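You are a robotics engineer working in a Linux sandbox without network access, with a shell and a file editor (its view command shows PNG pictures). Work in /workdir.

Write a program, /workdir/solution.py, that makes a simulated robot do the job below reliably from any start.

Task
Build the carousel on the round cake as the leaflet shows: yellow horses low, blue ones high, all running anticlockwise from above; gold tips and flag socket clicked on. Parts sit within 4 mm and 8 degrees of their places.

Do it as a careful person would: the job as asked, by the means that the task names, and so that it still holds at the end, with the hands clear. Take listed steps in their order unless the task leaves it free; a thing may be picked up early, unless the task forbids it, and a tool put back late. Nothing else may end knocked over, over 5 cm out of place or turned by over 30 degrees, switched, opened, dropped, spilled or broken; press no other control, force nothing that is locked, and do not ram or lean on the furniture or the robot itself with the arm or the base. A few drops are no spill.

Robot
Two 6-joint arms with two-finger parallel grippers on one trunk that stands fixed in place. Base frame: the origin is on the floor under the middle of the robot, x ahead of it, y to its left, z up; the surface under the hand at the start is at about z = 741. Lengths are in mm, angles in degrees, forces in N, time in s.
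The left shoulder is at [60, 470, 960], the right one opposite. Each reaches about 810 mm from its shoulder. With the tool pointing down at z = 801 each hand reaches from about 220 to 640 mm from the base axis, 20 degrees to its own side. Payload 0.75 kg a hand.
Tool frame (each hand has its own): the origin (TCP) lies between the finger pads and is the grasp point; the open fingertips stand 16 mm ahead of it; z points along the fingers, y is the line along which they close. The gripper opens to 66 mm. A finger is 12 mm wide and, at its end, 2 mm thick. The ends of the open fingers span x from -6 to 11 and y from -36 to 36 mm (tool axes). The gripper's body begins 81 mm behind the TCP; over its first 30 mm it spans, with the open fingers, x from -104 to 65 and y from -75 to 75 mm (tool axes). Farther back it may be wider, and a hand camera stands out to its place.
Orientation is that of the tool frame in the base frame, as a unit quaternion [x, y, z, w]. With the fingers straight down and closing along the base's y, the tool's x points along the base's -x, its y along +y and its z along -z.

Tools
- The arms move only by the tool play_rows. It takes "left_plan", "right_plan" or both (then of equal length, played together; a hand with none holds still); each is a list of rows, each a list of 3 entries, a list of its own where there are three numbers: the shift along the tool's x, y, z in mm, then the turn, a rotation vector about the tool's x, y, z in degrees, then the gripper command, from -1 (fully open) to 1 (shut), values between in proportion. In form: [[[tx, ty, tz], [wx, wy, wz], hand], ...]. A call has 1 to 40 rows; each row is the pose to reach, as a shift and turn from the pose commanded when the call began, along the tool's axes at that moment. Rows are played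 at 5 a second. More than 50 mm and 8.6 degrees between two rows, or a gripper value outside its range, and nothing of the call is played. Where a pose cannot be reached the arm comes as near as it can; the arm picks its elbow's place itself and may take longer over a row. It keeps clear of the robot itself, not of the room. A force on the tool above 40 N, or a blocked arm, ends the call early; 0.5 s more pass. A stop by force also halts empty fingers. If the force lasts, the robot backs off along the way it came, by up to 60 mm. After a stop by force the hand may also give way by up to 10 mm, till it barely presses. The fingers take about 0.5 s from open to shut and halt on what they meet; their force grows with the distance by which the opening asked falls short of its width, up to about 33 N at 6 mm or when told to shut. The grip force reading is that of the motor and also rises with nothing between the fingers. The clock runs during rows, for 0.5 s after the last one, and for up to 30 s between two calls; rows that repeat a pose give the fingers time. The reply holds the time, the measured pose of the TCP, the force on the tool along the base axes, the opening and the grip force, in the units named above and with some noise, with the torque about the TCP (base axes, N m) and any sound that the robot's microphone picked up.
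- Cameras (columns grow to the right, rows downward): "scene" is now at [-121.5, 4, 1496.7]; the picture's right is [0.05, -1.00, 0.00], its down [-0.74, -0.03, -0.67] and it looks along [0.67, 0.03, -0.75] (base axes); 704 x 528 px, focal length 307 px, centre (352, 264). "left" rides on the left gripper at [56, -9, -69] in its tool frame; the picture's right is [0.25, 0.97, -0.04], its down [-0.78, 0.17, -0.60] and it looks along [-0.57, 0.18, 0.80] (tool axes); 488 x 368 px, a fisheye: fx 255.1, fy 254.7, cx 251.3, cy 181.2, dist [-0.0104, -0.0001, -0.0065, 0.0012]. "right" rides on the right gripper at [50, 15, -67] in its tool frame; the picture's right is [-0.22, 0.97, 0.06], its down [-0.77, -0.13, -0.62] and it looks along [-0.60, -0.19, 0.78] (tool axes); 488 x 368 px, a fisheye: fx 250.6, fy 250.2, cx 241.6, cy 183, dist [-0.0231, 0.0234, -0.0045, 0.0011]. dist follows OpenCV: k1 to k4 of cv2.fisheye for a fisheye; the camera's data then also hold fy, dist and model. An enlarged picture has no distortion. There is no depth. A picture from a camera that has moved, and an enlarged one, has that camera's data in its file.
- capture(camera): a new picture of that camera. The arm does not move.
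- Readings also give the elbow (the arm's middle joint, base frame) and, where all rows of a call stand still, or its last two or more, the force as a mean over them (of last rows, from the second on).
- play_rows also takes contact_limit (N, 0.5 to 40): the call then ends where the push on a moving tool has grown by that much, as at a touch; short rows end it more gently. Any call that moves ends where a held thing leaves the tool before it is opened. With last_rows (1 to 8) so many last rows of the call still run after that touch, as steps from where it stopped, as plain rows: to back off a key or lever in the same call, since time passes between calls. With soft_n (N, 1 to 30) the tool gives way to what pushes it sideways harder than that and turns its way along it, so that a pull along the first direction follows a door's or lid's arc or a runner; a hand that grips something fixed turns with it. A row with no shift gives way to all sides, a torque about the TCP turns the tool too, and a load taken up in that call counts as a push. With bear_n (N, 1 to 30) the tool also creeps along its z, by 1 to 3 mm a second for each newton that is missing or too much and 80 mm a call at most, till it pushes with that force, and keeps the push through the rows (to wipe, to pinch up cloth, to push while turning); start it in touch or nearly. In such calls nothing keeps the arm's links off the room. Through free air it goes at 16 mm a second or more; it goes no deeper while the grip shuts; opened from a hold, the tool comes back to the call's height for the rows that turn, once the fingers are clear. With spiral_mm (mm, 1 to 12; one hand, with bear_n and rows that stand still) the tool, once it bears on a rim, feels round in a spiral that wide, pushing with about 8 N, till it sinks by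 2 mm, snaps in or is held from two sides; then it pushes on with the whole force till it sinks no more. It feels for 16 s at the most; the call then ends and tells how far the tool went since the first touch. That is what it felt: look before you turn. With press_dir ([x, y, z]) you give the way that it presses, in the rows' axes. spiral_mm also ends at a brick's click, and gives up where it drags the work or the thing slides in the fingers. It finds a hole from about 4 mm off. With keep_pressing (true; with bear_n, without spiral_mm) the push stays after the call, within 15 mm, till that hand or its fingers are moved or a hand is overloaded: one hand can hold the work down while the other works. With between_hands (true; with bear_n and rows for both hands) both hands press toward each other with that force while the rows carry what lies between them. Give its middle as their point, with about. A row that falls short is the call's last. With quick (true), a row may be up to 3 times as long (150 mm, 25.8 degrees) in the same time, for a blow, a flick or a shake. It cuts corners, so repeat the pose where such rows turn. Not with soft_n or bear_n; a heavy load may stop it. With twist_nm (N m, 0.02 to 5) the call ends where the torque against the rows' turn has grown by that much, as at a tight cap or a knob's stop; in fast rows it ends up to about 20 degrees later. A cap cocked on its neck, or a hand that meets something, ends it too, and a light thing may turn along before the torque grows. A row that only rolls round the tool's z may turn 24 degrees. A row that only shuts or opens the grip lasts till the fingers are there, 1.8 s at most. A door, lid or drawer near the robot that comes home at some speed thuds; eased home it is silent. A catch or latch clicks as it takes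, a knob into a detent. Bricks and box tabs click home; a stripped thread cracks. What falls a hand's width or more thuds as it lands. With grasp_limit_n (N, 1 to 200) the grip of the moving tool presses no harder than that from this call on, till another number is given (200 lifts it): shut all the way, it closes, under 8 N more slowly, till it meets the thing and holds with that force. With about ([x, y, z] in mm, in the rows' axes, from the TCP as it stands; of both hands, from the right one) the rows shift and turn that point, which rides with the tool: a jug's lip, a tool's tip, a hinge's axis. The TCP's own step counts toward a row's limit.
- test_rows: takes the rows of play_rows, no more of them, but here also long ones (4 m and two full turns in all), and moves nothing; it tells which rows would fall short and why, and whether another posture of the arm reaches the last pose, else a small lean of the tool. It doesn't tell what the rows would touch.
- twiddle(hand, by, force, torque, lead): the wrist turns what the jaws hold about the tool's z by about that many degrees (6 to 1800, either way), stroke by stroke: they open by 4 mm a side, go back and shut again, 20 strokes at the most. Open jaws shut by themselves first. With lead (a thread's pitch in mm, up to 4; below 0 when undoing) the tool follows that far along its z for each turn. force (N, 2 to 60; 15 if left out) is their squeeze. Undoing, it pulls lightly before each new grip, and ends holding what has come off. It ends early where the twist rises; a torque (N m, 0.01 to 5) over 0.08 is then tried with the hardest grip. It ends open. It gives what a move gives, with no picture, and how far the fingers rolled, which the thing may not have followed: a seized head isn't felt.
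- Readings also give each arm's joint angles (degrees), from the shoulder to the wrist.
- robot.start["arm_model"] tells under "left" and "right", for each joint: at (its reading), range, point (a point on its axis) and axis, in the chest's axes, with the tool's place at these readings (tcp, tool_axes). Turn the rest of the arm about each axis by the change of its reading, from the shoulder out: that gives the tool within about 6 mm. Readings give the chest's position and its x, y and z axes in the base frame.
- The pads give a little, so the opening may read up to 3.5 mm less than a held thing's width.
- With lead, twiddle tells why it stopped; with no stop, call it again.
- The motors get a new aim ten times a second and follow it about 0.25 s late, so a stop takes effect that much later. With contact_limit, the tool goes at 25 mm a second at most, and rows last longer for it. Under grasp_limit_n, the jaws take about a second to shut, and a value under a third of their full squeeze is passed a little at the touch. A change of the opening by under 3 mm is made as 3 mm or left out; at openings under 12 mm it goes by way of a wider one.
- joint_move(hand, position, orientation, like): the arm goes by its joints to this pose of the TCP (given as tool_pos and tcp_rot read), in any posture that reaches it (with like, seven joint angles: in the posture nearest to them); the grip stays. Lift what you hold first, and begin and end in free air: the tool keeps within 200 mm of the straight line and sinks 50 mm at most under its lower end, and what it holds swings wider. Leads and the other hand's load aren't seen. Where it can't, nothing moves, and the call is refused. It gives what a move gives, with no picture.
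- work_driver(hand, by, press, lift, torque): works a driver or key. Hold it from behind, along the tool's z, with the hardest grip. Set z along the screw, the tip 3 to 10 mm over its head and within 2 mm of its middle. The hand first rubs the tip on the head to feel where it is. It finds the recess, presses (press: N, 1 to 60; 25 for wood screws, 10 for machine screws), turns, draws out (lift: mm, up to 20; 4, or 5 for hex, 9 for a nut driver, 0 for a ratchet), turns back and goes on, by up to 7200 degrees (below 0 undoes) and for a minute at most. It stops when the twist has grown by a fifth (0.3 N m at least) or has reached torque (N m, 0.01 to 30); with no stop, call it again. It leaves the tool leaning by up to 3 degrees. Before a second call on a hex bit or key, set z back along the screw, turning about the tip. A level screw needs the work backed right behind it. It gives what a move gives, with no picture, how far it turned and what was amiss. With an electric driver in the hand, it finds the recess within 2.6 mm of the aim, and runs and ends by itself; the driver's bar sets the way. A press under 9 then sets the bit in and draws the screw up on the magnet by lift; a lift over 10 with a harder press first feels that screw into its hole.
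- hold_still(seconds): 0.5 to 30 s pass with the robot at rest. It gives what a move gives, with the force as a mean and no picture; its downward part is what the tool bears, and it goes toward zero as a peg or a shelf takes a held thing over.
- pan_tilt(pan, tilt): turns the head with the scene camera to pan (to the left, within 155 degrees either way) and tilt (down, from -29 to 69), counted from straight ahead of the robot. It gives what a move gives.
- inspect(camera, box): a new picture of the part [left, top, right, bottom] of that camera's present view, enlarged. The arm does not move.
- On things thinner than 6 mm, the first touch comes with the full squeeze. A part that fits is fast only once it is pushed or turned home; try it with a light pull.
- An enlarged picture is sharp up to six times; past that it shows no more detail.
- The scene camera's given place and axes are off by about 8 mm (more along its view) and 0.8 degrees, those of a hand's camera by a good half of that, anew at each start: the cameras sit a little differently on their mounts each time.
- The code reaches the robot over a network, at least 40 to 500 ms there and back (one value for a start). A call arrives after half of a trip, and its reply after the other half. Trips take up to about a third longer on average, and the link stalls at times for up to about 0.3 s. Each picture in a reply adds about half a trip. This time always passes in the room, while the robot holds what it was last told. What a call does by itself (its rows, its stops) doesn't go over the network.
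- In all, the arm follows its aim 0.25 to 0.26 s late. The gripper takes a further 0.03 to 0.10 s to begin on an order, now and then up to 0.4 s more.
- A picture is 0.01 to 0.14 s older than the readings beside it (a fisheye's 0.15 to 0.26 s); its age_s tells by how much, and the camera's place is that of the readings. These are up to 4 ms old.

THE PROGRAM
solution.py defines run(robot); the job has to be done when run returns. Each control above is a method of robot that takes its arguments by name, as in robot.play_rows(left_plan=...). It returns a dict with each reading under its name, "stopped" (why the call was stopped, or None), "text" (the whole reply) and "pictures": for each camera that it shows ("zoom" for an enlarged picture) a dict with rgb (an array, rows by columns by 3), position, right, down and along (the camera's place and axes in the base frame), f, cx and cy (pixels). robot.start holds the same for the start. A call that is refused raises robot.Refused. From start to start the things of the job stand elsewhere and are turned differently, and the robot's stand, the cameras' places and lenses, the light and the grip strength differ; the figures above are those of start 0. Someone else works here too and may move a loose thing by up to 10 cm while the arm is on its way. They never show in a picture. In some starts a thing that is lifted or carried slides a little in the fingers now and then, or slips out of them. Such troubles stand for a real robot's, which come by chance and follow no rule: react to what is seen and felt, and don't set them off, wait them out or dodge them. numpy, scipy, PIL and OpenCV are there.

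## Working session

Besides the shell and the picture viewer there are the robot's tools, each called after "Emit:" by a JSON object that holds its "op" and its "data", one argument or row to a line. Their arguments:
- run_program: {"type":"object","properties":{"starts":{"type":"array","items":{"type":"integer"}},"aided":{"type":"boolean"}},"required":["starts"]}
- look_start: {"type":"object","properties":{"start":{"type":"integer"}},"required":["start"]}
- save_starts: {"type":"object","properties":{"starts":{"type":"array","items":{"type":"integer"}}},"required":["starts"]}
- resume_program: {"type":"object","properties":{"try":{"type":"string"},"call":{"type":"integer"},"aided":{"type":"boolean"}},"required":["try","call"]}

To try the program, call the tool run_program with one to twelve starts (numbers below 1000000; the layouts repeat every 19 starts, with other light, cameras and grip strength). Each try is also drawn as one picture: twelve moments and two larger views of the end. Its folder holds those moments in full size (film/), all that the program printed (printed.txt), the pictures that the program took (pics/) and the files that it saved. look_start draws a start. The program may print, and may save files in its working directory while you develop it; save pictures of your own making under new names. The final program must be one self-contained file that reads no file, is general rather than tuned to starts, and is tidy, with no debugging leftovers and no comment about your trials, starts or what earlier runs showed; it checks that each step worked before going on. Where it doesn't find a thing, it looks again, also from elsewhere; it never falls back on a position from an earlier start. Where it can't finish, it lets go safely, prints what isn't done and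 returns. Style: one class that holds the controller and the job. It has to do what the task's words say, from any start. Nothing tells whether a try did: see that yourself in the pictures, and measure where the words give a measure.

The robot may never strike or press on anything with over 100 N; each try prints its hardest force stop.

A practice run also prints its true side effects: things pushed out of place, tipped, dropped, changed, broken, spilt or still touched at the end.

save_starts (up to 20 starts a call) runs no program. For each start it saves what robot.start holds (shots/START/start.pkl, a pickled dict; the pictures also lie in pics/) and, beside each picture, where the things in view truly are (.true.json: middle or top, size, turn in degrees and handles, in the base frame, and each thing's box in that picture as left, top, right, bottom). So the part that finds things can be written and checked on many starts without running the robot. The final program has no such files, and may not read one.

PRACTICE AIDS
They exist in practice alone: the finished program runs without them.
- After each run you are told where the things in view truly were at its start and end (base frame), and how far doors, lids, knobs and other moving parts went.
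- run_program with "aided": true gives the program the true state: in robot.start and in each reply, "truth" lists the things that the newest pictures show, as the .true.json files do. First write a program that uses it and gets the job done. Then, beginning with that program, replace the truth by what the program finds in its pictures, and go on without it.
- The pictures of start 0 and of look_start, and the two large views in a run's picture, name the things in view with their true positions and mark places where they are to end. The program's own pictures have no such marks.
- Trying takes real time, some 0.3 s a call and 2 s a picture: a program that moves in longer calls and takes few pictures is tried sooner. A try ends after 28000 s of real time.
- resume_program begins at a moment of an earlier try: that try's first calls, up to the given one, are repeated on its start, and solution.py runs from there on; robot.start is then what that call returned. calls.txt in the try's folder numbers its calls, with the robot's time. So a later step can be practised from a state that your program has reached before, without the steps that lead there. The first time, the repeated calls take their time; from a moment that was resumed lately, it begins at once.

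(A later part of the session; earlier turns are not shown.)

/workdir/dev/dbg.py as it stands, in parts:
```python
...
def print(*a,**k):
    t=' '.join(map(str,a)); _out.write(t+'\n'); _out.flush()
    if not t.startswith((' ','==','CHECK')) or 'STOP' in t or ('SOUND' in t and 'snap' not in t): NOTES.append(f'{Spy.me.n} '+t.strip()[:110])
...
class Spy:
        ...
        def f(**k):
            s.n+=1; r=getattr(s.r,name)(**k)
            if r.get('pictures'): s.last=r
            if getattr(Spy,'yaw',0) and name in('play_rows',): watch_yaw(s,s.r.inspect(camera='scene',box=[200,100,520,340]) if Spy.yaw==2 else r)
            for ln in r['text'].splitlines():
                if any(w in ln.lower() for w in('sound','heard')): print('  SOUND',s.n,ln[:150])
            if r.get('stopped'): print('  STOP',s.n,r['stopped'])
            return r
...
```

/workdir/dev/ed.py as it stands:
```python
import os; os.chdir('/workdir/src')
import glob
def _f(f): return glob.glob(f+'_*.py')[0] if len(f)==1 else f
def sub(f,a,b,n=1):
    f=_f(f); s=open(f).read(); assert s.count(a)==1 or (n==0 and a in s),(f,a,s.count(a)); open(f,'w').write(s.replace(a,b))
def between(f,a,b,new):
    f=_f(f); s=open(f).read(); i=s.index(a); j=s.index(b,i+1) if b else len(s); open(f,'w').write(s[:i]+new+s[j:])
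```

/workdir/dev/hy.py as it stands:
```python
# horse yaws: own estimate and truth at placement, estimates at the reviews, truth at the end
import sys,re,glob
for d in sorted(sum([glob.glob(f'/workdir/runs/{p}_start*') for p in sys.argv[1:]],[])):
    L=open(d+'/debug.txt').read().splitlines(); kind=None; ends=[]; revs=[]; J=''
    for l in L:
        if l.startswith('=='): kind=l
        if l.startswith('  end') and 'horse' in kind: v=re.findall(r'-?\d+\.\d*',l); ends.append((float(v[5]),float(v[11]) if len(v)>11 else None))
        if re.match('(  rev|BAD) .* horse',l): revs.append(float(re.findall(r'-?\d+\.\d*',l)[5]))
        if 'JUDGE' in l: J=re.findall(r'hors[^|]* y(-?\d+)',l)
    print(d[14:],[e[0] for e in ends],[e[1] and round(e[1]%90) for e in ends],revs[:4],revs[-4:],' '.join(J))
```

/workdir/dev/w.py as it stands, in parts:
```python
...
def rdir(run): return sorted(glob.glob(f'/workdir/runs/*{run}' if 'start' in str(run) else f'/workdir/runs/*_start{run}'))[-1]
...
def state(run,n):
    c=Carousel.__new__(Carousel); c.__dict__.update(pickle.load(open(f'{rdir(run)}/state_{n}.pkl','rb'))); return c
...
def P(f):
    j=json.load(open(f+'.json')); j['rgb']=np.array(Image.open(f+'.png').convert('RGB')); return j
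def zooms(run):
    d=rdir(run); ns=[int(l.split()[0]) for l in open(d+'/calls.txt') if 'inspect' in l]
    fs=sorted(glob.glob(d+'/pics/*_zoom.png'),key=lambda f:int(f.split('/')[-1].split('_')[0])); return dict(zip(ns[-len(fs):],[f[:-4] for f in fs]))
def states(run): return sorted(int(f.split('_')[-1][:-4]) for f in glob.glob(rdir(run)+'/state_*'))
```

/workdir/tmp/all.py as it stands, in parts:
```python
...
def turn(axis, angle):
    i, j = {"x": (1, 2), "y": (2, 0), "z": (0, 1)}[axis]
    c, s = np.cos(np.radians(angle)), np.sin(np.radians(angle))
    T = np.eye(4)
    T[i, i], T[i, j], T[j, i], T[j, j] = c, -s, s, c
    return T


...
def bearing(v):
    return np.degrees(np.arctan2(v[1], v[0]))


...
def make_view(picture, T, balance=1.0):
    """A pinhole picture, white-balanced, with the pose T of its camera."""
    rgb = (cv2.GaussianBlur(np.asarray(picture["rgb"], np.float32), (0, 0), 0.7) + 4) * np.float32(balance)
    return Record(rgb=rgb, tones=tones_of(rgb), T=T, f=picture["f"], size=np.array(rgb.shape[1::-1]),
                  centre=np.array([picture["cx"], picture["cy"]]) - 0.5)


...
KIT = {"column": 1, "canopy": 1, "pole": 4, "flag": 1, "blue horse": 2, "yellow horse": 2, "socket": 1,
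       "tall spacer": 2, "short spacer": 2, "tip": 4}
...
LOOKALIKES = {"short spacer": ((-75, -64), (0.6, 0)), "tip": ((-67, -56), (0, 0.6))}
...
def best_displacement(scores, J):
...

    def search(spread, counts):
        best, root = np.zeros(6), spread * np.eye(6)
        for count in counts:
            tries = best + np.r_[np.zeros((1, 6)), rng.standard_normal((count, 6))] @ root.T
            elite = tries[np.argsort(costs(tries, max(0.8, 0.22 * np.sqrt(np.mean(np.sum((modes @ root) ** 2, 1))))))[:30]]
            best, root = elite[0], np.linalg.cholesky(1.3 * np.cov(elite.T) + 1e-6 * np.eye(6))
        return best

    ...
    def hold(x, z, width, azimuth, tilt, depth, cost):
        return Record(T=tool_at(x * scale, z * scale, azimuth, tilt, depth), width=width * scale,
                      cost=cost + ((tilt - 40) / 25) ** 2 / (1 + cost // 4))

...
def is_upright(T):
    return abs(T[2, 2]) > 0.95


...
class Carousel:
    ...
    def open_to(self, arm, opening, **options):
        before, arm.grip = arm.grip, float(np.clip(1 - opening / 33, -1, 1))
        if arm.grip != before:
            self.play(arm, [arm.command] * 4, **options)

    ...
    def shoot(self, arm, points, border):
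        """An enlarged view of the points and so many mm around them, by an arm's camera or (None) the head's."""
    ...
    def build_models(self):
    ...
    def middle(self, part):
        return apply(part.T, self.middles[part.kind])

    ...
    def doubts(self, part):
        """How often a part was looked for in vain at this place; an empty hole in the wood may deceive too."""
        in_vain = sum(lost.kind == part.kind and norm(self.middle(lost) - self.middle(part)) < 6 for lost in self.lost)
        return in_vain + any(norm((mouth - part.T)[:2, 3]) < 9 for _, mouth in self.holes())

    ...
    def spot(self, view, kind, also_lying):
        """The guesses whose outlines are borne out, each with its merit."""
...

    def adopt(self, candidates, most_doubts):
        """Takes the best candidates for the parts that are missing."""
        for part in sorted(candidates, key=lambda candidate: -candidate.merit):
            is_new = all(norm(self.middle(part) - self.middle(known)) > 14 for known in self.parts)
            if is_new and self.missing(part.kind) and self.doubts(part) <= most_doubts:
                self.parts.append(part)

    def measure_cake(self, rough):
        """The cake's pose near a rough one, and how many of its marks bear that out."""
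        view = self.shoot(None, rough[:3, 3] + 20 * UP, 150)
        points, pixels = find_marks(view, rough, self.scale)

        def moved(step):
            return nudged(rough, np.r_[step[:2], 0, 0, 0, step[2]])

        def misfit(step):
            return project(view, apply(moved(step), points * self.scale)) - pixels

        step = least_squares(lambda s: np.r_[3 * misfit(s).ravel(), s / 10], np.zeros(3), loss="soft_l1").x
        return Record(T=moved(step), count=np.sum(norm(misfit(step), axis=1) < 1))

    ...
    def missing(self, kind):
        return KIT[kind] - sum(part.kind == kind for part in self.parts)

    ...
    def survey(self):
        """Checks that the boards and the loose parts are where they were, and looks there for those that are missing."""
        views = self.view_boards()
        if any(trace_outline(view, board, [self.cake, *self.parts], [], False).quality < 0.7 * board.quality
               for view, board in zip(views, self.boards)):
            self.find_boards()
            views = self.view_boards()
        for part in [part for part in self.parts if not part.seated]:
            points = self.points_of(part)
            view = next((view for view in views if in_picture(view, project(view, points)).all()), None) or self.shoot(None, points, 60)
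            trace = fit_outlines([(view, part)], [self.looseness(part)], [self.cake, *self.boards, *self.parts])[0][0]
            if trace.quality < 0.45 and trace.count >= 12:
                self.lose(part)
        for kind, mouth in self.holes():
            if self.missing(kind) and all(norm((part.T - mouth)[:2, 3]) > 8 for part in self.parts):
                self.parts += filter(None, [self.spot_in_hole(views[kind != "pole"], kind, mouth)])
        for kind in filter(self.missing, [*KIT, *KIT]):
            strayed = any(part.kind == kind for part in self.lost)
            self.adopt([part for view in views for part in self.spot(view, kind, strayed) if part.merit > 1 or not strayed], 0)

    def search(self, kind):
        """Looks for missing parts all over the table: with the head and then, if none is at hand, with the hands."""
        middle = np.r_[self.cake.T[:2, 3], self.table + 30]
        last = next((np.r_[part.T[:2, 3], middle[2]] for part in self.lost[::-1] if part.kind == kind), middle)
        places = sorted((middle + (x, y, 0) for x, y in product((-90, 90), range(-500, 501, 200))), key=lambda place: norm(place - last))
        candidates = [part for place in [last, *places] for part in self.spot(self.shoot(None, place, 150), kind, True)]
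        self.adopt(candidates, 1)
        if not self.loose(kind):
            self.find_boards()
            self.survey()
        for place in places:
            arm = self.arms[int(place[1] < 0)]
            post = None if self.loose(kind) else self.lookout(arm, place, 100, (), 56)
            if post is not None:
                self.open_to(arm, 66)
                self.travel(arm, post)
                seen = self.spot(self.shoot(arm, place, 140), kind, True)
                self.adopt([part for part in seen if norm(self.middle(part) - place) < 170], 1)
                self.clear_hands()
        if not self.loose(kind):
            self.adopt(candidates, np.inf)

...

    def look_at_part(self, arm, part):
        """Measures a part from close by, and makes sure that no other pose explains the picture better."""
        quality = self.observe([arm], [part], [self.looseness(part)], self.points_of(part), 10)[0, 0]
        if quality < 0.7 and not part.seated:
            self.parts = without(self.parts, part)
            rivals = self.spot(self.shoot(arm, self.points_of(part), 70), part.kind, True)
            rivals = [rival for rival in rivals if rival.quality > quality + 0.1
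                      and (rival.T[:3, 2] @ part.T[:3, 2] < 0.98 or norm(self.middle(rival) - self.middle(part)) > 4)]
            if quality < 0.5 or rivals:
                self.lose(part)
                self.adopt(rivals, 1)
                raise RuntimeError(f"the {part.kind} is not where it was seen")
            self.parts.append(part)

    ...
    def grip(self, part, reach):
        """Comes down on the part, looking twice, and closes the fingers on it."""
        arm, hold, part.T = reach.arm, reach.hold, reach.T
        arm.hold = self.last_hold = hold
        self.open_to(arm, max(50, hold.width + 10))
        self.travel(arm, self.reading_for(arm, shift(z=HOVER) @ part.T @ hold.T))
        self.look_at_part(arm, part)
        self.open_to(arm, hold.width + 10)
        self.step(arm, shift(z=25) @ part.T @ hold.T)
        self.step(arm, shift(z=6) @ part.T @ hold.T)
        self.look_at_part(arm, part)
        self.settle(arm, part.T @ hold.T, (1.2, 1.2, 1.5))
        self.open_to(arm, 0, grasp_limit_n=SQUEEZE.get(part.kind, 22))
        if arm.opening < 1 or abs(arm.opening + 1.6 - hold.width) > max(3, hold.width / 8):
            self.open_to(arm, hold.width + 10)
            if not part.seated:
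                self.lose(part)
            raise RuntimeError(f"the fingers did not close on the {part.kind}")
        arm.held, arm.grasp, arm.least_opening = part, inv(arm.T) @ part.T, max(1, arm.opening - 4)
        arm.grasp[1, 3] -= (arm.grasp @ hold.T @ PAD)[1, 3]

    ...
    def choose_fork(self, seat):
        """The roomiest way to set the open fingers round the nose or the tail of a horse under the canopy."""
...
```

```bash
cd /workdir; cat dev/k9.py; echo ------; cat dev/k11.py; echo -----; cat src/n_travel.py; sed -n 60,107p src/c_shapes.py
```

```text
from w import *
ims=[]
def show(run,n,kind,lying=False,keep=None):
    n0=[s for s in states(run) if s<n][-1]; c=state(run,n0); c.build_models(); [setattr(p,'askew',False) for p in c.parts]; Z=zooms(run)
    if not c.parts:
        it=iter([make_view(P(Z[z]),c.scene_camera,c.balance['scene']) for z in Z if n0<z<=n0+9][1:3]); c.shoot=lambda *a:next(it); c.survey()
    n=min(z for z in Z if z>=n); p=P(Z[n])
    v=make_view(p,c.scene_camera,c.balance['scene']); c.parts=[q for q in c.parts if q.kind!=kind or q.seated]
    t=time.time(); f=c.spot(v,kind,lying); print(run,n,[(g.T[:3,3].round(),g.T[:3,2].round(1),'l%.2f q%.2f m%.2f d%d'%(g.likeness,g.quality,g.merit,c.doubts(g))) for g in f],time.time()-t)
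    ims.append(draw(v,[trace_outline(v,g,[],[],False) for g in sorted(f,key=lambda g:-g.merit)[:9] if g.askew or g.merit==max(h.merit for h in f)],gain=1 if run==43 else None)); return c,v
if __name__=='__main__':
    for a in sys.argv[1:]: show(*eval(a))
    grid(ims,cols=3,scale=.7)
------
from w import *
def head_views(run,c,n0,n1):
    Z=zooms(run); return [make_view(P(Z[z]),c.scene_camera,c.balance['scene']) for z in Z if n0<z<=n1 and norm(np.array(P(Z[z])['position'])-c.scene_camera[:3,3])<60]
ims=[]
for run in sys.argv[1:]:
    n=states(run)[0]; c=state(run,n); c.build_models(); vs=head_views(run,c,n,n+9)[1:3]; it=iter(vs); c.shoot=lambda *a:next(it); t=time.time(); c.survey(); o=[]
    for p in c.parts:
        if p.kind in LOOKALIKES:
            v=vs[int(p.T[1,3]<0)]; t=v.tones[silhouette(v,p,lambda piece:1)>0]; h=np.median(bearing(t.T))
            q=c.new_part(LOOKALIKES[p.kind],p.T); q.quality=fit_outlines([(v,q)],[c.looseness(q)],[])[0][0].quality
            o.append('%s h%.0f s%.2f sd%.2f l%.2f q%.2f/%.2f'%(p.kind[0],h,np.median(norm(t[:,:2],axis=1)),t[:,2].std(),p.likeness,p.quality,q.quality))
            x,y=np.int32(project(v,c.middle(p))); ims.append(cv2.resize(v.rgb[y-25:y+25,x-25:x+25],None,fx=2,fy=2))
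    print(run,*o[:4],sep=' | ')
grid(ims,cols=12)
-----
    # ------------------------------------------------------------ travelling

    def hand_body(self, arm):
        return Record(T=arm.T, pieces=finger_shape(arm.opening) + arm.palm)

    def finger_points(self, opening):
        one = self.finger_skin + [0, opening / 2, 0]
        return np.r_[one, one * [1, -1, 1]]

    def other(self, arm):
        return self.arms[arm is self.arms[0]]

    def space(self, left_out=(), for_fingers=False):
        """The maps of free space, leaving out what is held and the given parts. Fingers may come close to the ground."""
        things = without(self.parts + self.pegs, *left_out, *(arm.held for arm in self.arms))
        if for_fingers:
            return np.maximum(with_margins(height_map(things, 0)), self.ground[..., None] - 1.5)
        return with_margins(height_map(things, self.ground))

    def arm_points(self, arm, q):
        _, elbow, wrist, _ = links(arm.hand, q)
        return np.r_[apply(true_pose(arm.hand, q, arm.flaws), self.moving_points(arm)[::13]), np.linspace(elbow[:3, 3], wrist[:3, 3], 10)]

    def gap_between_arms(self, arm, q, other_q):
        return cdist(self.arm_points(arm, q), self.arm_points(self.other(arm), other_q)).min()

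    def moving_points(self, arm):
        """The skin of the hand and of what it holds, in the tool's frame."""
        points = np.r_[arm.palm_skin, self.finger_points(arm.opening)]
        return np.r_[points, apply(arm.grasp, self.skins[arm.held.kind])] if arm.held else points

    def route(self, arm, goal):
        """Postures that lead to the goal: up as far as needed, across, and down."""
        maps, points, other = self.space(), self.moving_points(arm), self.other(arm).q
        least_gap = min(ARM_GAP, self.gap_between_arms(arm, arm.q, other)) - 8

        def room(q):
            return clearance(maps, apply(true_pose(arm.hand, q, arm.flaws), points))

        def apart(q):
            return self.gap_between_arms(arm, q, other) > least_gap

        def ladder(q, slant):
            rungs, T = [q], tool_pose(arm.hand, q)
            direction = unit(UP + slant[0] * circle(-1, 0, q[0]) + slant[1] * circle(1, 0, q[0] + 90))
            for height in range(20, 300, 20):
                rung = joints_for(arm.hand, within_reach(arm.hand, shift(*height * direction) @ T))
                rung = np.clip(rung, np.minimum(JOINT_LOW, q), np.maximum(JOINT_HIGH, q))
                if abs(rung - rungs[-1]).max() > 30 or room(rung) < min(room(q), 6) or not apart(rung):
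                    break
                rungs.append(rung)
            return rungs

        for slant in [(0, 0), (1, 0), (0.5, 1), (0.5, -1), (4, 0)] if apart(goal) else []:
            up, down = ladder(arm.q, slant), ladder(goal, slant)
            choices = sorted(product(range(len(up)), range(len(down))), key=sum)
            for margin, by_way_of, (i, j) in product((13.5, 9), ([], [PARKED]), choices):
                corners = [up[i], *by_way_of, down[j]]
                way = np.concatenate([np.linspace(a, b, int(max(abs(b - a) / [1.2, 1.2, 1.5, 4, 4, 6])) + 2)
                                      for a, b in zip(corners, corners[1:])])
                if all(room(q) >= margin for q in [*corners, *way[::6], *way]) and all(map(apart, way[::2])):
                    return up[1:i + 1] + by_way_of + down[j::-1]
        return None

    def travel(self, arm, goal):
        arm.bias = np.zeros(6)
        way = self.route(arm, goal)
        require(way, f"the {arm.hand} arm found no free way")
        self.glide(arm, way)
        require(abs(arm.q - goal).max() < 4, f"the {arm.hand} arm did not arrive")

    def withdraw(self, arm):
        """Lifts the hand straight up until it is clear of everything."""
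        maps, points = self.space(), apply(arm.T, self.moving_points(arm))
        rise = 0
        while clearance(maps, points + rise * UP) < 9 and joint_room(joints_for(arm.hand, shift(z=rise + 5) @ arm.T)) > -3:
            rise += 5
        if rise:
            self.step(arm, shift(z=rise) @ arm.T, learn=False, stride=8)

    def clear_hands(self):
        """Takes both arms out of the work and out of the head's view."""
        for arm in self.arms:
            self.withdraw(arm)
        for arm in sorted(self.arms, key=lambda arm: self.route(arm, PARKED) is None):
            if arm.command is not PARKED:
                way = self.route(arm, PARKED)
                require(way, f"the {arm.hand} arm found no way back")
                arm.bias = np.zeros(6)
                self.glide(arm, way)
                self.park(arm)

    def build_models(self):
        self.shapes = {kind: resized(pieces, self.scale) for kind, pieces in SHAPES.items()}
        self.skins = {kind: skin(pieces, 4) for kind, pieces in self.shapes.items()}
        corners = {kind: np.concatenate([piece.points for piece in pieces]) for kind, pieces in self.shapes.items()}
        self.middles = {kind: (points.min(0) + points.max(0)) / 2 for kind, points in corners.items()}
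        self.holds = {kind: holds_of(kind, self.scale) for kind in KIT}
        self.finger_skin = skin(finger_shape(0)[1:], 5)
        for arm in self.arms:
            arm.palm = palm_shape(arm.mount)
            arm.palm_skin = skin(arm.palm, 8)
        self.cake.pieces = resized(CAKE_SHAPE, self.scale)
        self.table = self.cake.T[2, 3] - CAKE_HEIGHT * self.scale
        self.backdrop = Record(T=shift(*self.cake.T[:2, 3], self.table), pieces=BACKDROP_SHAPE)

               lathe("white", (13.3, 26), (13.3, 41.8)), bore(4.6, (0, 0, 41.5)), *[bore(4.2, ring + CANOPY_DISC * UP) for ring in RINGS]],
    "tip": [lathe("gold", (7.55, 0), (7.55, 7.8), (7.1, 12.3), (2.85, 16.15))],
    "socket": [lathe("gold", (12.35, 0), (12.35, 15.2)), lathe("gold", (8.5, 15.2), (8.5, 29.8), (8, 30.4)), bore(2.1, (0, 0, 29.9))],
    "flag": [lathe("white", (0.8, 0), (1.65, 2), (1.65, 33.3), sides=16),
             *[slab("red", 4.5, (-8.5, z), (12.9, z), (8.2, 43.3), (-8.5, 43.3)) for z in (33.2, 53.4)]],
}

FINGER = np.array([*product((-2.5, 7.5), (0, 1.8), [16]), *product((-29.7, 28.5), [7.4], [-60]), *product((-22.5, 21), [31.5], [-51]),
                   *product((-20, 20), (8, 31.5), [-81])])
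HAND_BLOCKS = [((-20, 20), (-74, 74), (-102, -79)), ((-38, 22), (-32, 32), (-140, -88)),
               ((-110, -38), (-22, 22), (-140, -99)), ((-25, 25), (-30, 30), (-225, -140))]


def finger_shape(opening):
    return [solid("glossy", (FINGER + [0, opening / 2, 0]) * [1, side, 1]) for side in (-1, 1)]


def palm_shape(mount):
    """The hand behind the fingers, and its small camera on a stalk."""
    y = 13 * np.sign(mount[1, 3])
    camera = apply(pose(mount[:3, :3], (53, y, -82)), list(product((-9, 9), repeat=3)))
    return [block("dark", *sides) for sides in HAND_BLOCKS + [((20, 48), (y - 5, y + 5), (-94, -80))]] + [solid("dark", camera)]


CAKE_SHAPE = [lathe("mint", (100, -CAKE_HEIGHT), (100, -1.5)), lathe("white", (116, -CAKE_HEIGHT), (116, 12 - CAKE_HEIGHT))]
STAND_SHAPE = [block("dark", (-100, 188), (-620, 620), (0, 838)),
               *[solid("dark", lathe("dark", (105, -900), (105, 60)).points + place) for place in SHOULDER.values()]]
# The hands stay out of the room beside the robot, and out of that behind the cake, where the leaflet leans.
SIDES_SHAPE = [block("dark", (-100, 1000), (690 * side, 900 * side), (0, 1400)) for side in (-1, 1)]
BACKDROP_SHAPE = [slab("dark", 660, (150, 0), (220, 320), (800, 320), (800, 0))]

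BOARD_SHAPE = [block("wood", (-137.7, 137.7), (-114, 114), (-BOARD_HEIGHT, 0))]
BOARD_ROWS = (-85.5, -28.5, 28.5, 85.5)
# Of the left and the right board: the holes that parts stand in, and the pegs (x, y, height).
BOARD_HOLES = ([("pole", 109.4, y) for y in BOARD_ROWS], [("column", -52.3, 80.7), ("flag", -52.3, -80.7)])
BOARD_PEGS = ([(38, y, 9) for y in BOARD_ROWS] + list(product((-34, -104.5), (-57, 57), [16])), [])
BOARD_HOLE_DEPTH = 19.2

# How many there are of each part; the large ones come first, since they explain most of a picture.
KIT = {"column": 1, "canopy": 1, "pole": 4, "flag": 1, "blue horse": 2, "yellow horse": 2, "socket": 1,
       "tall spacer": 2, "short spacer": 2, "tip": 4}
# These two are much alike from afar; hues, and how much they speak against each.
LOOKALIKES = {"short spacer": ((-75, -64), (0.6, 0)), "tip": ((-67, -56), (0, 0.6))}


def is_round(kind):
    return "horse" not in kind and kind != "flag"
```

```bash
cd /workdir/dev; cp -r ../src ../tmp/src_041; cat > e1.py <<'E'
from ed import *
between('o','    def adopt(','    def measure_cake(','''    def adopt(self, candidates, most_doubts):
        """Shares out the candidates' places among the missing parts, such that their merits add up to the most."""
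        def coincides(part, *others):
            return any(norm(self.middle(part) - self.middle(other)) < 14 for other in others)

        fresh = [part for part in candidates if self.doubts(part) <= most_doubts and not coincides(part, *self.parts)]
        fresh.sort(key=lambda part: -part.merit)
        places, wanted = [], [kind for kind in KIT for _ in range(self.missing(kind))]
        for part in fresh:
            places += [part] * (not coincides(part, *places))
        options = [[next((part for part in fresh if part.kind == kind and coincides(part, place)), None) for kind in wanted]
                   for place in places]
        gains = [[max(part.merit - 0.5, 0.01) if part else 0 for part in row] for row in options]
        for row, column in zip(*linear_sum_assignment(np.reshape(gains, (len(places), len(wanted))), maximize=True)):
            self.parts += filter(None, [options[row][column]])

''')
between('o','        for kind in filter(self.missing, [*KIT, *KIT]):','    def search(','''        for kinds in 2 * [*([kind] for kind in KIT if kind not in LOOKALIKES), LOOKALIKES]:
            strayed = {kind: any(part.kind == kind for part in self.lost) for kind in filter(self.missing, kinds)}
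            self.adopt([part for kind, view in product(strayed, views) for part in self.spot(view, kind, strayed[kind])
                        if part.merit > 1 or not strayed[kind]], 0)

''')
sub('o','''        self.adopt(candidates, 1)
''','''        self.adopt([part for part in candidates if part.merit > 0.75], 1)
''')
sub('o','''                seen = self.spot(self.shoot(arm, place, 140), kind, True)
                self.adopt([part for part in seen if norm(self.middle(part) - place) < 170], 1)
''','''                seen = [part for part in self.spot(self.shoot(arm, place, 140), kind, True) if norm(self.middle(part) - place) < 170]
                self.adopt([part for part in seen if part.merit > 0.75], 1)
                candidates += seen
''')
sub('q','''    def look_at_part(self, arm, part):
        """Measures a part from close by, and makes sure that no other pose explains the picture better."""
''','''    def look_at_part(self, arm, part, enough):
        """Measures a part from close by. Unless it fits well enough, no other pose may explain the picture better."""
''')
sub('q',"if quality < 0.7 and not part.seated:","if quality < enough and not part.seated:")
sub('q','''            self.parts.append(part)

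    def look_in_hand''','''            self.parts.append(part)
        return quality

    def look_in_hand''')
sub('q','''        self.look_at_part(arm, part)
        self.open_to(arm, hold.width + 10)
''','''        is_sure = self.look_at_part(arm, part, 0.7) > 0.8 and is_upright(part.T)
        self.open_to(arm, hold.width + 10)
''')
sub('q','''        self.look_at_part(arm, part)
''','''        self.look_at_part(arm, part, 0.5 if is_sure else 0.7)
''')
E
python e1.py; cd /workdir/dev; cat > k25.py <<'E'
from w import *
import re
def head_views(run,c,n0,n1):
    Z=zooms(run); return [make_view(P(Z[z]),c.scene_camera,c.balance['scene']) for z in Z if n0<z<=n1 and norm(np.array(P(Z[z])['position'])-c.scene_camera[:3,3])<60]
runs=[r.split('/')[-1] for r in sorted(glob.glob('/workdir/runs/03[35]*')+glob.glob('/workdir/runs/04*'))][int(sys.argv[1])::2]
for run in runs:
    T=[];kind=None
    for l in open(rdir(run)+'/debug.txt'):
        m=re.match(r'== \d+ (.*) (left|right) cost',l)
        if m: kind=m[1]
        m=re.match(r'  p \d+ \[(.*?)\]',l)
        if m: T.append((kind,np.array(m[1].split(),float)))
    n=states(run)[0]; c=state(run,n); c.build_models(); vs=head_views(run,c,n,n+9)[1:3]; it=iter(vs); c.shoot=lambda *a:next(it); t=time.time(); c.survey(); o=[]
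    wrong=[(p.kind,p.T[:2,3].round(),round(getattr(p,'merit',9),2)) for p in c.parts if not any(k==p.kind and norm(x[:2]-p.T[:2,3])<8 for k,x in T)]
    lo=min((p for p in c.parts if hasattr(p,'merit')),key=lambda p:p.merit)
    print(run,{k:c.missing(k) for k in KIT if c.missing(k)} or '',wrong or '','%s %.2f'%(lo.kind[:5],lo.merit))
E
python k25.py 0 > ../tmp/o0.txt 2>&1 & python k25.py 1 > ../tmp/o1.txt 2>&1; wait; cat ../tmp/o[01].txt | sed 's/array//g;s/np.float..//g' | cut -c1-170
```

```text
Traceback (most recent call last):
  File "/workdir/dev/k25.py", line 13, in <module>
    n=states(run)[0]; c=state(run,n); c.build_models(); vs=head_views(run,c,n,n+9)[1:3]; it=iter(vs); c.shoot=lambda *a:next(it); t=time.time(); c.survey(); o=[]
                                                                                                                                                 ~~~~~~~~^^
  File "/workdir/tmp/all.py", line 1379, in survey
    if any(trace_outline(view, board, [self.cake, *self.parts], [], False).quality < 0.7 * board.quality
       ~~~^^^^^^^^^^^^^^^^^^^^^^^^^^^^^^^^^^^^^^^^^^^^^^^^^^^^^^^^^^^^^^^^^^^^^^^^^^^^^^^^^^^^^^^^^^^^^^
  File "/workdir/tmp/all.py", line 1379, in <genexpr>
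    if any(trace_outline(view, board, [self.cake, *self.parts], [], False).quality < 0.7 * board.quality
                                                                                           ^^^^^^^^^^^^^
AttributeError: 'types.SimpleNamespace' object has no attribute 'quality'
Traceback (most recent call last):
  File "/workdir/dev/k25.py", line 13, in <module>
    n=states(run)[0]; c=state(run,n); c.build_models(); vs=head_views(run,c,n,n+9)[1:3]; it=iter(vs); c.shoot=lambda *a:next(it); t=time.time(); c.survey(); o=[]
                                                                                                                                                 ~~~~~~~~^^
  File "/workdir/tmp/all.py", line 1379, in survey
    if any(trace_outline(view, board, [self.cake, *self.parts], [], False).quality < 0.7 * board.quality
       ~~~^^^^^^^^^^^^^^^^^^^^^^^^^^^^^^^^^^^^^^^^^^^^^^^^^^^^^^^^^^^^^^^^^^^^^^^^^^^^^^^^^^^^^^^^^^^^^^
  File "/workdir/tmp/all.py", line 1379, in <genexpr>
    if any(trace_outline(view, board, [self.cake, *self.parts], [], False).quality < 0.7 * board.quality
                                                                                           ^^^^^^^^^^^^^
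AttributeError: 'types.SimpleNamespace' object has no attribute 'quality'
```

```bash
cd /workdir/dev; sed -i 's/c.build_models(); vs=/c.build_models(); [setattr(b,"quality",0.1) for b in c.boards]; vs=/' k25.py; python k25.py 0 > ../tmp/o0.txt 2>&1 & python k25.py 1 > ../tmp/o1.txt 2>&1; wait; cat ../tmp/o[01].txt | sed 's/array//g;s/np.float..//g' | cut -c1-170
```

```text
033_start104   short 1.02
033_start106   canop 1.13
033_start38   canop 1.14
033_start53   canop 1.10
033_start55   blue  1.15
035_start102   canop 1.13
035_start106   canop 1.13
035_start121  [('short spacer', ([416., 361.]), (1.17))] blue  1.12
035_start57   canop 1.11
035_start59   canop 1.15
035_start61  [('tip', ([ 280., -388.]), (1.31))] canop 1.09
040_start104   short 1.02
040_start43   canop 1.00
040_start62   canop 0.96
040_start64   yello 0.90
040_start66   canop 1.11
040_start68   canop 1.12
041_start59  [('socket', ([ 387., -284.]), (1.39))] canop 1.16
041_start63  [('socket', ([ 464., -300.]), (1.23))] canop 1.05
041_start71   canop 1.04
041_start73   canop 1.18
041_start75   blue  1.13
041_start77   tip 1.00
033_start105   canop 1.14
033_start117  [('pole', ([592., 160.]), 9), ('pole', ([618., 214.]), 9), ('pole', ([644., 268.]), 9), ('pole', ([670., 321.]), 9), ('flag', ([ 342., -380.]), 9), ('canopy
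033_start40  [('tip', ([ 322., -351.]), (1.25))] canop 1.15
033_start54  [('tip', ([ 314., -350.]), (1.32))] short 1.10
033_start56   canop 1.14
035_start103   canop 1.16
035_start117   canop 1.02
035_start124  [('tip', ([ 398., -320.]), (1.3))] canop 1.12
035_start58   canop 1.13
035_start60   tip 0.87
035_start62  [('flag', ([ 469., -357.]), 9), ('canopy', ([ 607., -283.]), (0.96)), ('blue horse', ([400., 321.]), (1.3)), ('blue horse', ([491., 401.]), (1.27)), ('socket
040_start124   canop 1.13
040_start44   canop 1.05
040_start63   canop 1.05
040_start65   canop 1.15
040_start67  [('short spacer', ([479., 437.]), (1.28))] canop 1.09
040_start69   canop 1.07
041_start62   canop 0.96
041_start70   canop 1.01
041_start72   canop 1.14
041_start74   blue  1.14
041_start76   canop 1.12
041_start78   canop 1.16
```

```bash
cd /workdir/dev; cat > k26.py <<'E'
from w import *
runs=[r.split('/')[-1] for r in sorted(glob.glob('/workdir/runs/04*'))][int(sys.argv[1])::2]
for run in runs:
    c=state(run,states(run)[-1]); c.build_models(); c.storeys=c.seats[:13],c.seats[13:]; o=[]
    for s in c.seats:
        if 'horse' in s.kind:
            r=''
            for a in(-8,8):
                s.part.T=s.T@turn('z',a)
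                try: f=c.choose_fork(s); r+='%s%.0f '%(f.arm.hand[0],f.cost)
                except RuntimeError: r+='XX '
            s.part.T=s.T; o.append('%4.0f: '%bearing((s.T-c.cake.T)[:3,3])+r)
    print(run,c.cake.T[:2,3].round(),*o,sep='|')
E
python k26.py 0 > ../tmp/o0.txt 2>&1 & python k26.py 1 > ../tmp/o1.txt 2>&1; wait; cat ../tmp/o[01].txt; python hy.py 041; grep -B12 -A8 "corrected flag" ../runs/041_start72/debug.txt | cut -c1-170
```

```text
040_start104|[445.  82.]|  -8: r14 r12 | 172: r10 l9 | -98: r10 r8 |  82: l10 l12 
040_start43|[461.  75.]| -16: r11 r9 | 164: r9 l8 |-106: l10 l7 |  74: l12 l13 
040_start62|[461.  76.]| -16: r11 r9 | 164: r9 l8 |-106: l10 l8 |  74: l12 l13 
040_start64|[457.  44.]| -36: r10 r8 | 144: r8 l8 |-126: l10 l8 |  54: l10 l12 
040_start66|[446.  83.]|  -7: r15 r12 | 173: r10 l9 | -97: r10 r8 |  83: l10 l12 
040_start68|[431. -74.]|  33: l8 l10 |-147: r8 l8 | -57: r13 r10 | 123: r8 r10 
041_start59|[394.  47.]| -30: r10 r8 | 150: l10 l7 |-120: r10 l11 |  60: l11 l16 
041_start63|[512. -37.]|  26: l9 l11 |-154: r8 l9 | -64: r13 r10 | 116: r8 r10 
041_start71|[456.   4.]|  33: l8 l10 |-147: r8 l9 | -57: r13 r10 | 123: r8 r10 
041_start73|[443.  20.]|  14: l8 l11 |-166: r8 r10 | -76: r11 r9 | 104: l8 l10 
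041_start75|[483. -70.]| -28: r9 r7 | 152: r10 l8 |-118: r9 r7 |  62: l10 l11 
041_start77|[459. -52.]| -37: r10 r8 | 143: r9 l8 |-127: r10 r8 |  53: l10 l13 
040_start124|[502.  55.]|  41: l8 l10 |-139: r10 l8 | -49: r10 r8 | 131: r8 l9 
040_start44|[512. -37.]|  26: l9 l11 |-154: r8 l9 | -64: r13 r10 | 116: r8 r10 
040_start63|[581. -27.]|  26: XX XX |-154: r9 l9 | -64: r11 r9 | 116: r8 r10 
040_start65|[518.  -4.]|  43: l8 l10 |-137: r10 l8 | -47: r10 r8 | 133: r8 r10 
040_start67|[503.  54.]|  41: l8 l10 |-139: r9 l8 | -49: r10 r8 | 131: r8 l9 
040_start69|[427.  42.]|  23: l8 l10 |-157: r8 l10 | -67: r12 r10 | 113: l7 l10 
041_start62|[461.  76.]| -16: r11 r9 | 164: r10 l8 |-106: l10 l8 |  74: l12 l14 
041_start70|[442.  -9.]| -20: r9 r8 | 160: l9 l7 |-110: r10 r7 |  70: l9 l11 
041_start72|[571.   3.]|  38: l8 l10 |-142: r10 l8 | -52: r10 r8 | 128: r8 r10 
041_start74|[384.  38.]|  16: l7 l10 |-164: r8 r11 | -74: r11 r9 | 106: l10 l10 
041_start76|[490.  93.]|  38: l8 l10 |-142: r10 l9 | -52: r11 r9 | 128: l8 l9 
041_start78|[394.  46.]| -30: r10 r8 | 150: l9 l7 |-120: r10 l11 |  60: l12 l17 
041_start59 [-0.4, -0.1, 0.3, 0.2] [60, 60, 60, 61] [-0.2, -0.3, 0.2, 0.3] [-0.6, -1.3, 0.1, 0.1] 0 0 -1 0
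041_start62 [0.7, 0.5, 0.2, -0.4] [74, 73, 73, 73] [0.8, 0.2, -0.6, -0.3] [-2.0, -0.3, -1.5, -0.1] -2 0 0 -1
041_start63 [-0.7, -0.4, 0.4, 0.1] [27, 26, 27, 27] [0.6, -0.7, 0.1, 0.3] [-3.0, 1.0, 0.3, -2.5] 1 0 -1 -2
041_start70 [-0.5, 0.4, 0.3, 0.2] [70, 70, 70, 70] [0.1, 0.3, -0.2, 0.7] [-0.2, 1.2, -1.9, 0.8] 0 1 1 -2
041_start71 [0.4, 0.0, 0.5, -0.1] [34, 33, 34, 33] [0.4, -0.4, 0.0, -0.1] [-0.1, -3.0, 3.1, -2.2] -1 4 -3 -2
041_start72 [-0.2, 0.3, 0.2, -0.7] [38, 37, 38, 37] [0.2, -0.3, 0.7, -0.3] [1.3, -1.8, -2.6, 0.7] -1 1 1 1
041_start73 [-0.4, -0.3, -0.1, 0.2] [14, 13, 14, 14] [0.2, -0.5, -0.0, 0.2] [2.9, -4.6, 3.4, -0.5] -5 -1 3 4
041_start74 [-0.1, -0.5, -0.2, 0.5] [16, 16, 15, 16] [0.4, -0.4, -0.7, -0.0] [-0.8, 0.3, -0.4, -3.0] 0 -1 -1 -3
041_start75 [-0.3, -0.2, 0.0, 0.3] [61, 61, 61, 62] [-0.0, -0.4, 0.0, 0.4] [0.6, 1.4, -1.3, 3.2] 1 -1 2 4
041_start76 [-0.0, -0.8, 0.5, 0.5] [38, 37, 39, 39] [0.2, -0.6, 0.4, 0.5] [-0.7, 1.0, 2.8, -1.4] -1 -1 1 3
041_start77 [-0.6, 0.4, 0.3, 0.4] [53, 54, 54, 54] [-0.2, 0.1, 0.0, 0.3] [-0.0, 0.8, -0.8, 0.6] 0 -1 -1 0
041_start78 [-0.5, 0.6, 0.8, 0.1] [59, 60, 60, 60] [-0.2, 0.4, 0.0, 0.1] [-1.3, 0.6, 3.4, 2.8] 0 3 1 3
CHECKPOINT socket 1248 2169.0
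  vb 1.0 1.0
== 1255 flag right cost 2.4 tilt 66 at [ 487. -390.  755.] cpu 0.2
  p 1258 [ 487.9 -391.4  754.4] [-0.5  0.7  0.9  0.1  0.   0. ] [0.93]
  p 1262 [ 486.6 -391.4  754.3] [-0.4  0.8  1.4  0.1  0.   0. ] [0.93]
 took 1268 4.3 [-0.9  0.4  0.2  2.2 -2.5  0. ] [0.92]
  j 1272 [-1.2  0.3 14.5] [0.4 3.3] [0.9 1.  0.9 0.9] [-1.5  0.2  2.   1.2  1.3  0.2] g1.4
  j 1279 [-0.   0.   5.2] [0.5 2. ] [0.9 1.  0.9 0.9] [-1.7  0.1  2.4  1.2  1.5  0.4] g1.8
  j 1282 [-0.3  0.1 -6.1] [0.2 2.1] [0.9 0.9 1.  1. ] [-1.6  0.2  2.3  1.1  2.  -0.1] g2.0
  end 1287 [ 0.5 -0.3 -0.6  4.7  3.6 -6.7] [0.8 0.9] ([574.0, 0.0, 1005.0], 5, -97.0, [976.0, 1033.0])
  p 1295 [570.9   3.1 978.9] [ 0.4 -0.1 -0.2 -0.   0.  -0. ] [0.97]
  p 1299 [570.8   2.8 978.4] [ 0.4  0.4 -0.1  0.   0.  -0. ] [0.88]
corrected flag
  end 1305 [ 0.2  0.2 -0.5  2.3  2.3 -1.6] [0.  0.8] ([574.0, 0.0, 1005.0], 4, -98.0, [976.0, 1033.0])
CHECKPOINT flag 1305 2272.3
  rev canopy [0.6 0.4 0.4 0.1 0.1 0.1] [0.9 0.9 0.9]
  rev tip [1.4 1.3 0.5 2.5 1.1 0. ] [0.  0.9 0.6]
  rev tip [-0.4  1.5  0.4  0.1 -1.1  0. ] [0.9 0.  0.6]
  rev tip [-0.5 -0.1  0.4 -0.   0.8  0. ] [0.9 0.9 0.6]
  rev tip [-0.2 -0.5  0.5 -0.6 -1.  -0. ] [0.8 1.  0.8]
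  rev socket [ 0.1 -0.5  0.5 -0.1  0.2  0. ] [0.8 0.7 0.8]
```

```bash
cd /workdir; cat src/a_geom.py
```

```text
"""Builds the carousel on the cake with two soft arms, guided by their cameras."""
from itertools import product
from types import SimpleNamespace as Record

import cv2
import numpy as np
from numpy.linalg import inv, norm
from scipy import ndimage
from scipy.optimize import least_squares, linear_sum_assignment
from scipy.spatial import ConvexHull
from scipy.spatial.distance import cdist
from scipy.spatial.transform import Rotation


def require(condition, trouble):
    if not condition:
        raise RuntimeError(trouble)


def without(things, *left_out):
    return [thing for thing in things if not any(thing is other for other in left_out)]


# ---------------------------------------------------------------- poses (4 x 4; mm, degrees)

UP = np.array([0.0, 0.0, 1.0])


def pose(axes=np.eye(3), place=(0, 0, 0)):
    T = np.eye(4)
    T[:3, :3], T[:3, 3] = axes, place
    return T


def shift(x=0.0, y=0.0, z=0.0):
    return pose(place=(x, y, z))


def turn(axis, angle):
    i, j = {"x": (1, 2), "y": (2, 0), "z": (0, 1)}[axis]
    c, s = np.cos(np.radians(angle)), np.sin(np.radians(angle))
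    T = np.eye(4)
    T[i, i], T[i, j], T[j, i], T[j, j] = c, -s, s, c
    return T


def apply(T, points):
    return np.asarray(points, float) @ T[:3, :3].T + T[:3, 3]


def nudged(T, step):
    """T shifted by step[:3] and turned about its own origin by step[3:], in the outer frame."""
    return pose(Rotation.from_rotvec(step[3:], degrees=True).as_matrix() @ T[:3, :3], T[:3, 3] + step[:3])


def difference(A, B):
    """The step that nudges B onto A."""
    return np.r_[A[:3, 3] - B[:3, 3], Rotation.from_matrix(A[:3, :3] @ B[:3, :3].T).as_rotvec(degrees=True)]


def unit(v):
    return v / (norm(v, axis=-1, keepdims=True) + 1e-12)


def frame(z, x):
    """The rotation whose z axis is z and whose x axis is nearest to x."""
    z = unit(np.asarray(z, float))
    y = unit(np.cross(z, x))
    return pose(np.column_stack([np.cross(y, z), y, z]))


def bearing(v):
    return np.degrees(np.arctan2(v[1], v[0]))


def wrapped(angle, period=360):
    return (angle + period / 2) % period - period / 2


def circle(radius, z, angles):
    a = np.radians(angles)
    return np.stack(np.broadcast_arrays(radius * np.cos(a), radius * np.sin(a), z), -1)


# ---------------------------------------------------------------- the arms

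HANDS = ("left", "right")
SHOULDER = {"left": np.array([60, 470, 960.0]), "right": np.array([60, -470, 960.0])}
JOINT_SIGN = {"left": np.array([-1, 1, 1, -1, 1, -1.0]), "right": np.ones(6)}
UPPER_ARM, FOREARM, WRIST_TO_TCP, ELBOW_BEND, WRIST_REACH = 305.85, 300.0, 199.75, 11.227, 602.0
JOINT_LOW = np.array([-120, -85, 24, -165, 10, -170])
JOINT_HIGH = np.array([120, 67, 165, 165, 121, 170])
FRICTION = np.array([0.3, 0.73, 0.55, 0.2, 0.17, 0.35])
STIFFNESS = np.radians([70, 228, 235, 50, 95, 10])  # N m per degree
PARKED = np.array([0, -35, 110, 0, 100, 0.0])


def links(hand, q):
    """The frames at the shoulder, the elbow, the wrist and the TCP."""
    shoulder = shift(*SHOULDER[hand]) @ turn("z", q[0])
    elbow = shoulder @ turn("y", q[1] + ELBOW_BEND) @ shift(z=UPPER_ARM) @ turn("y", q[2] - ELBOW_BEND)
    wrist = elbow @ shift(z=FOREARM) @ turn("z", q[3])
    return shoulder, elbow, wrist, wrist @ turn("y", q[4]) @ shift(z=WRIST_TO_TCP) @ turn("z", q[5])


def tool_pose(hand, q):
    return links(hand, q)[3]


def jacobian(hand, q):
    """The tool's step for one degree of each joint."""
    shoulder, elbow, wrist, tool = links(hand, q)
    joints = [(shoulder, 2), (shoulder, 1), (elbow, 1), (wrist, 2), (wrist, 1), (tool, 2)]
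    axes = np.array([T[:3, i] for T, i in joints])
    levers = np.array([tool[:3, 3] - T[:3, 3] for T, _ in joints])
    return np.c_[np.radians(np.cross(axes, levers)), axes].T


def joints_for(hand, T):
    """The joint angles for a tool pose; beyond its reach the arm is stretched out."""
    w = T[:3, 3] - T[:3, 2] * WRIST_TO_TCP - SHOULDER[hand]
    fold = np.arccos(np.clip((w @ w - UPPER_ARM ** 2 - FOREARM ** 2) / (2 * UPPER_ARM * FOREARM), -1, 1))
    lean = np.arctan2(np.hypot(w[0], w[1]), w[2]) - np.arctan2(FOREARM * np.sin(fold), UPPER_ARM + FOREARM * np.cos(fold))
    M = (turn("z", bearing(w)) @ turn("y", np.degrees(lean + fold))).T @ T
    wrist = np.arctan2(M[1, 2], M[0, 2]), np.arccos(np.clip(M[2, 2], -1, 1)), np.arctan2(M[2, 1], -M[2, 0])
    return np.degrees([np.arctan2(w[1], w[0]), lean, fold, *wrist]) + [0, -ELBOW_BEND, ELBOW_BEND, 0, 0, 0]


def within_reach(hand, T):
    """The pose T, drawn in toward the shoulder as far as the arm's length needs."""
    w = T[:3, 3] - T[:3, 2] * WRIST_TO_TCP - SHOULDER[hand]
    excess = norm(w[:2]) - np.sqrt(max(WRIST_REACH ** 2 - w[2] ** 2, 0))
    return shift(*-max(excess, 0) * unit(w[:2])) @ T


def joint_room(q):
    """How many degrees the tightest joint is from the end of its working range; those of a stretched elbow count half."""
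    return min(((q - JOINT_LOW) * [1, 1, 0.5, 1, 1, 1]).min(), (JOINT_HIGH - q).min())


def sag(hand, q):
    """How far the arm's own weight turns each joint beyond its command."""
    shoulder, elbow, wrist, tool = links(hand, q)
    out = shoulder[:3, 0]
    upper, fore, tip = np.sin(np.radians(q[1] + ELBOW_BEND)), elbow[:3, 2] @ out, tool[:3, 2] @ out
    moment = np.cross(tool[:3, 2] - 0.2 * tool[:3, 0], -UP)
    return np.array([0, 0.85 * upper + 0.6 * fore + 0.25 * tip, 0.55 * fore + 0.33 * tip,
                     0.6 * moment @ wrist[:3, 2], 0.5 * moment @ wrist[:3, 1], 0])


# What parts the readings from the truth: joint offsets, joint gains, flex, lean of the base, set of the hand.
FLAW_SPREAD = np.r_[1, 0.7, 0.7, 2, 1.2, 2, [0.3] * 6, 0.1, 0.3, 0.3, [0.7] * 3, [0.3] * 3]


def true_pose(hand, q, flaws):
    bent = q + flaws[:6] + flaws[6:12] * np.radians(q - [0, 0, 90, 0, 70, 0]) + flaws[12] * sag(hand, q)
    base = shift(*SHOULDER[hand]) @ turn("x", flaws[13]) @ turn("y", flaws[14]) @ shift(*-SHOULDER[hand])
    return base @ tool_pose(hand, bent) @ nudged(np.eye(4), flaws[15:])


JOINT_PLAY = np.array([0.1, 0.08, 0.08, 0.25, 0.08, 0.25])
# Views of the cake for the calibration: swing from the line of the shoulder, dip, distance, roll.
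CALIBRATION_VIEWS = [(0, 45, 380, 0), (0, 35, 450, 0), (-25, 40, 420, -50), (-25, 48, 370, 40), (0, 50, 340, 110), (25, 45, 370, 60),
                     (25, 40, 400, -30), (0, 50, 340, -90), (-30, 45, 290, 0), (0, 42, 240, 0), (30, 45, 290, 0)]
```

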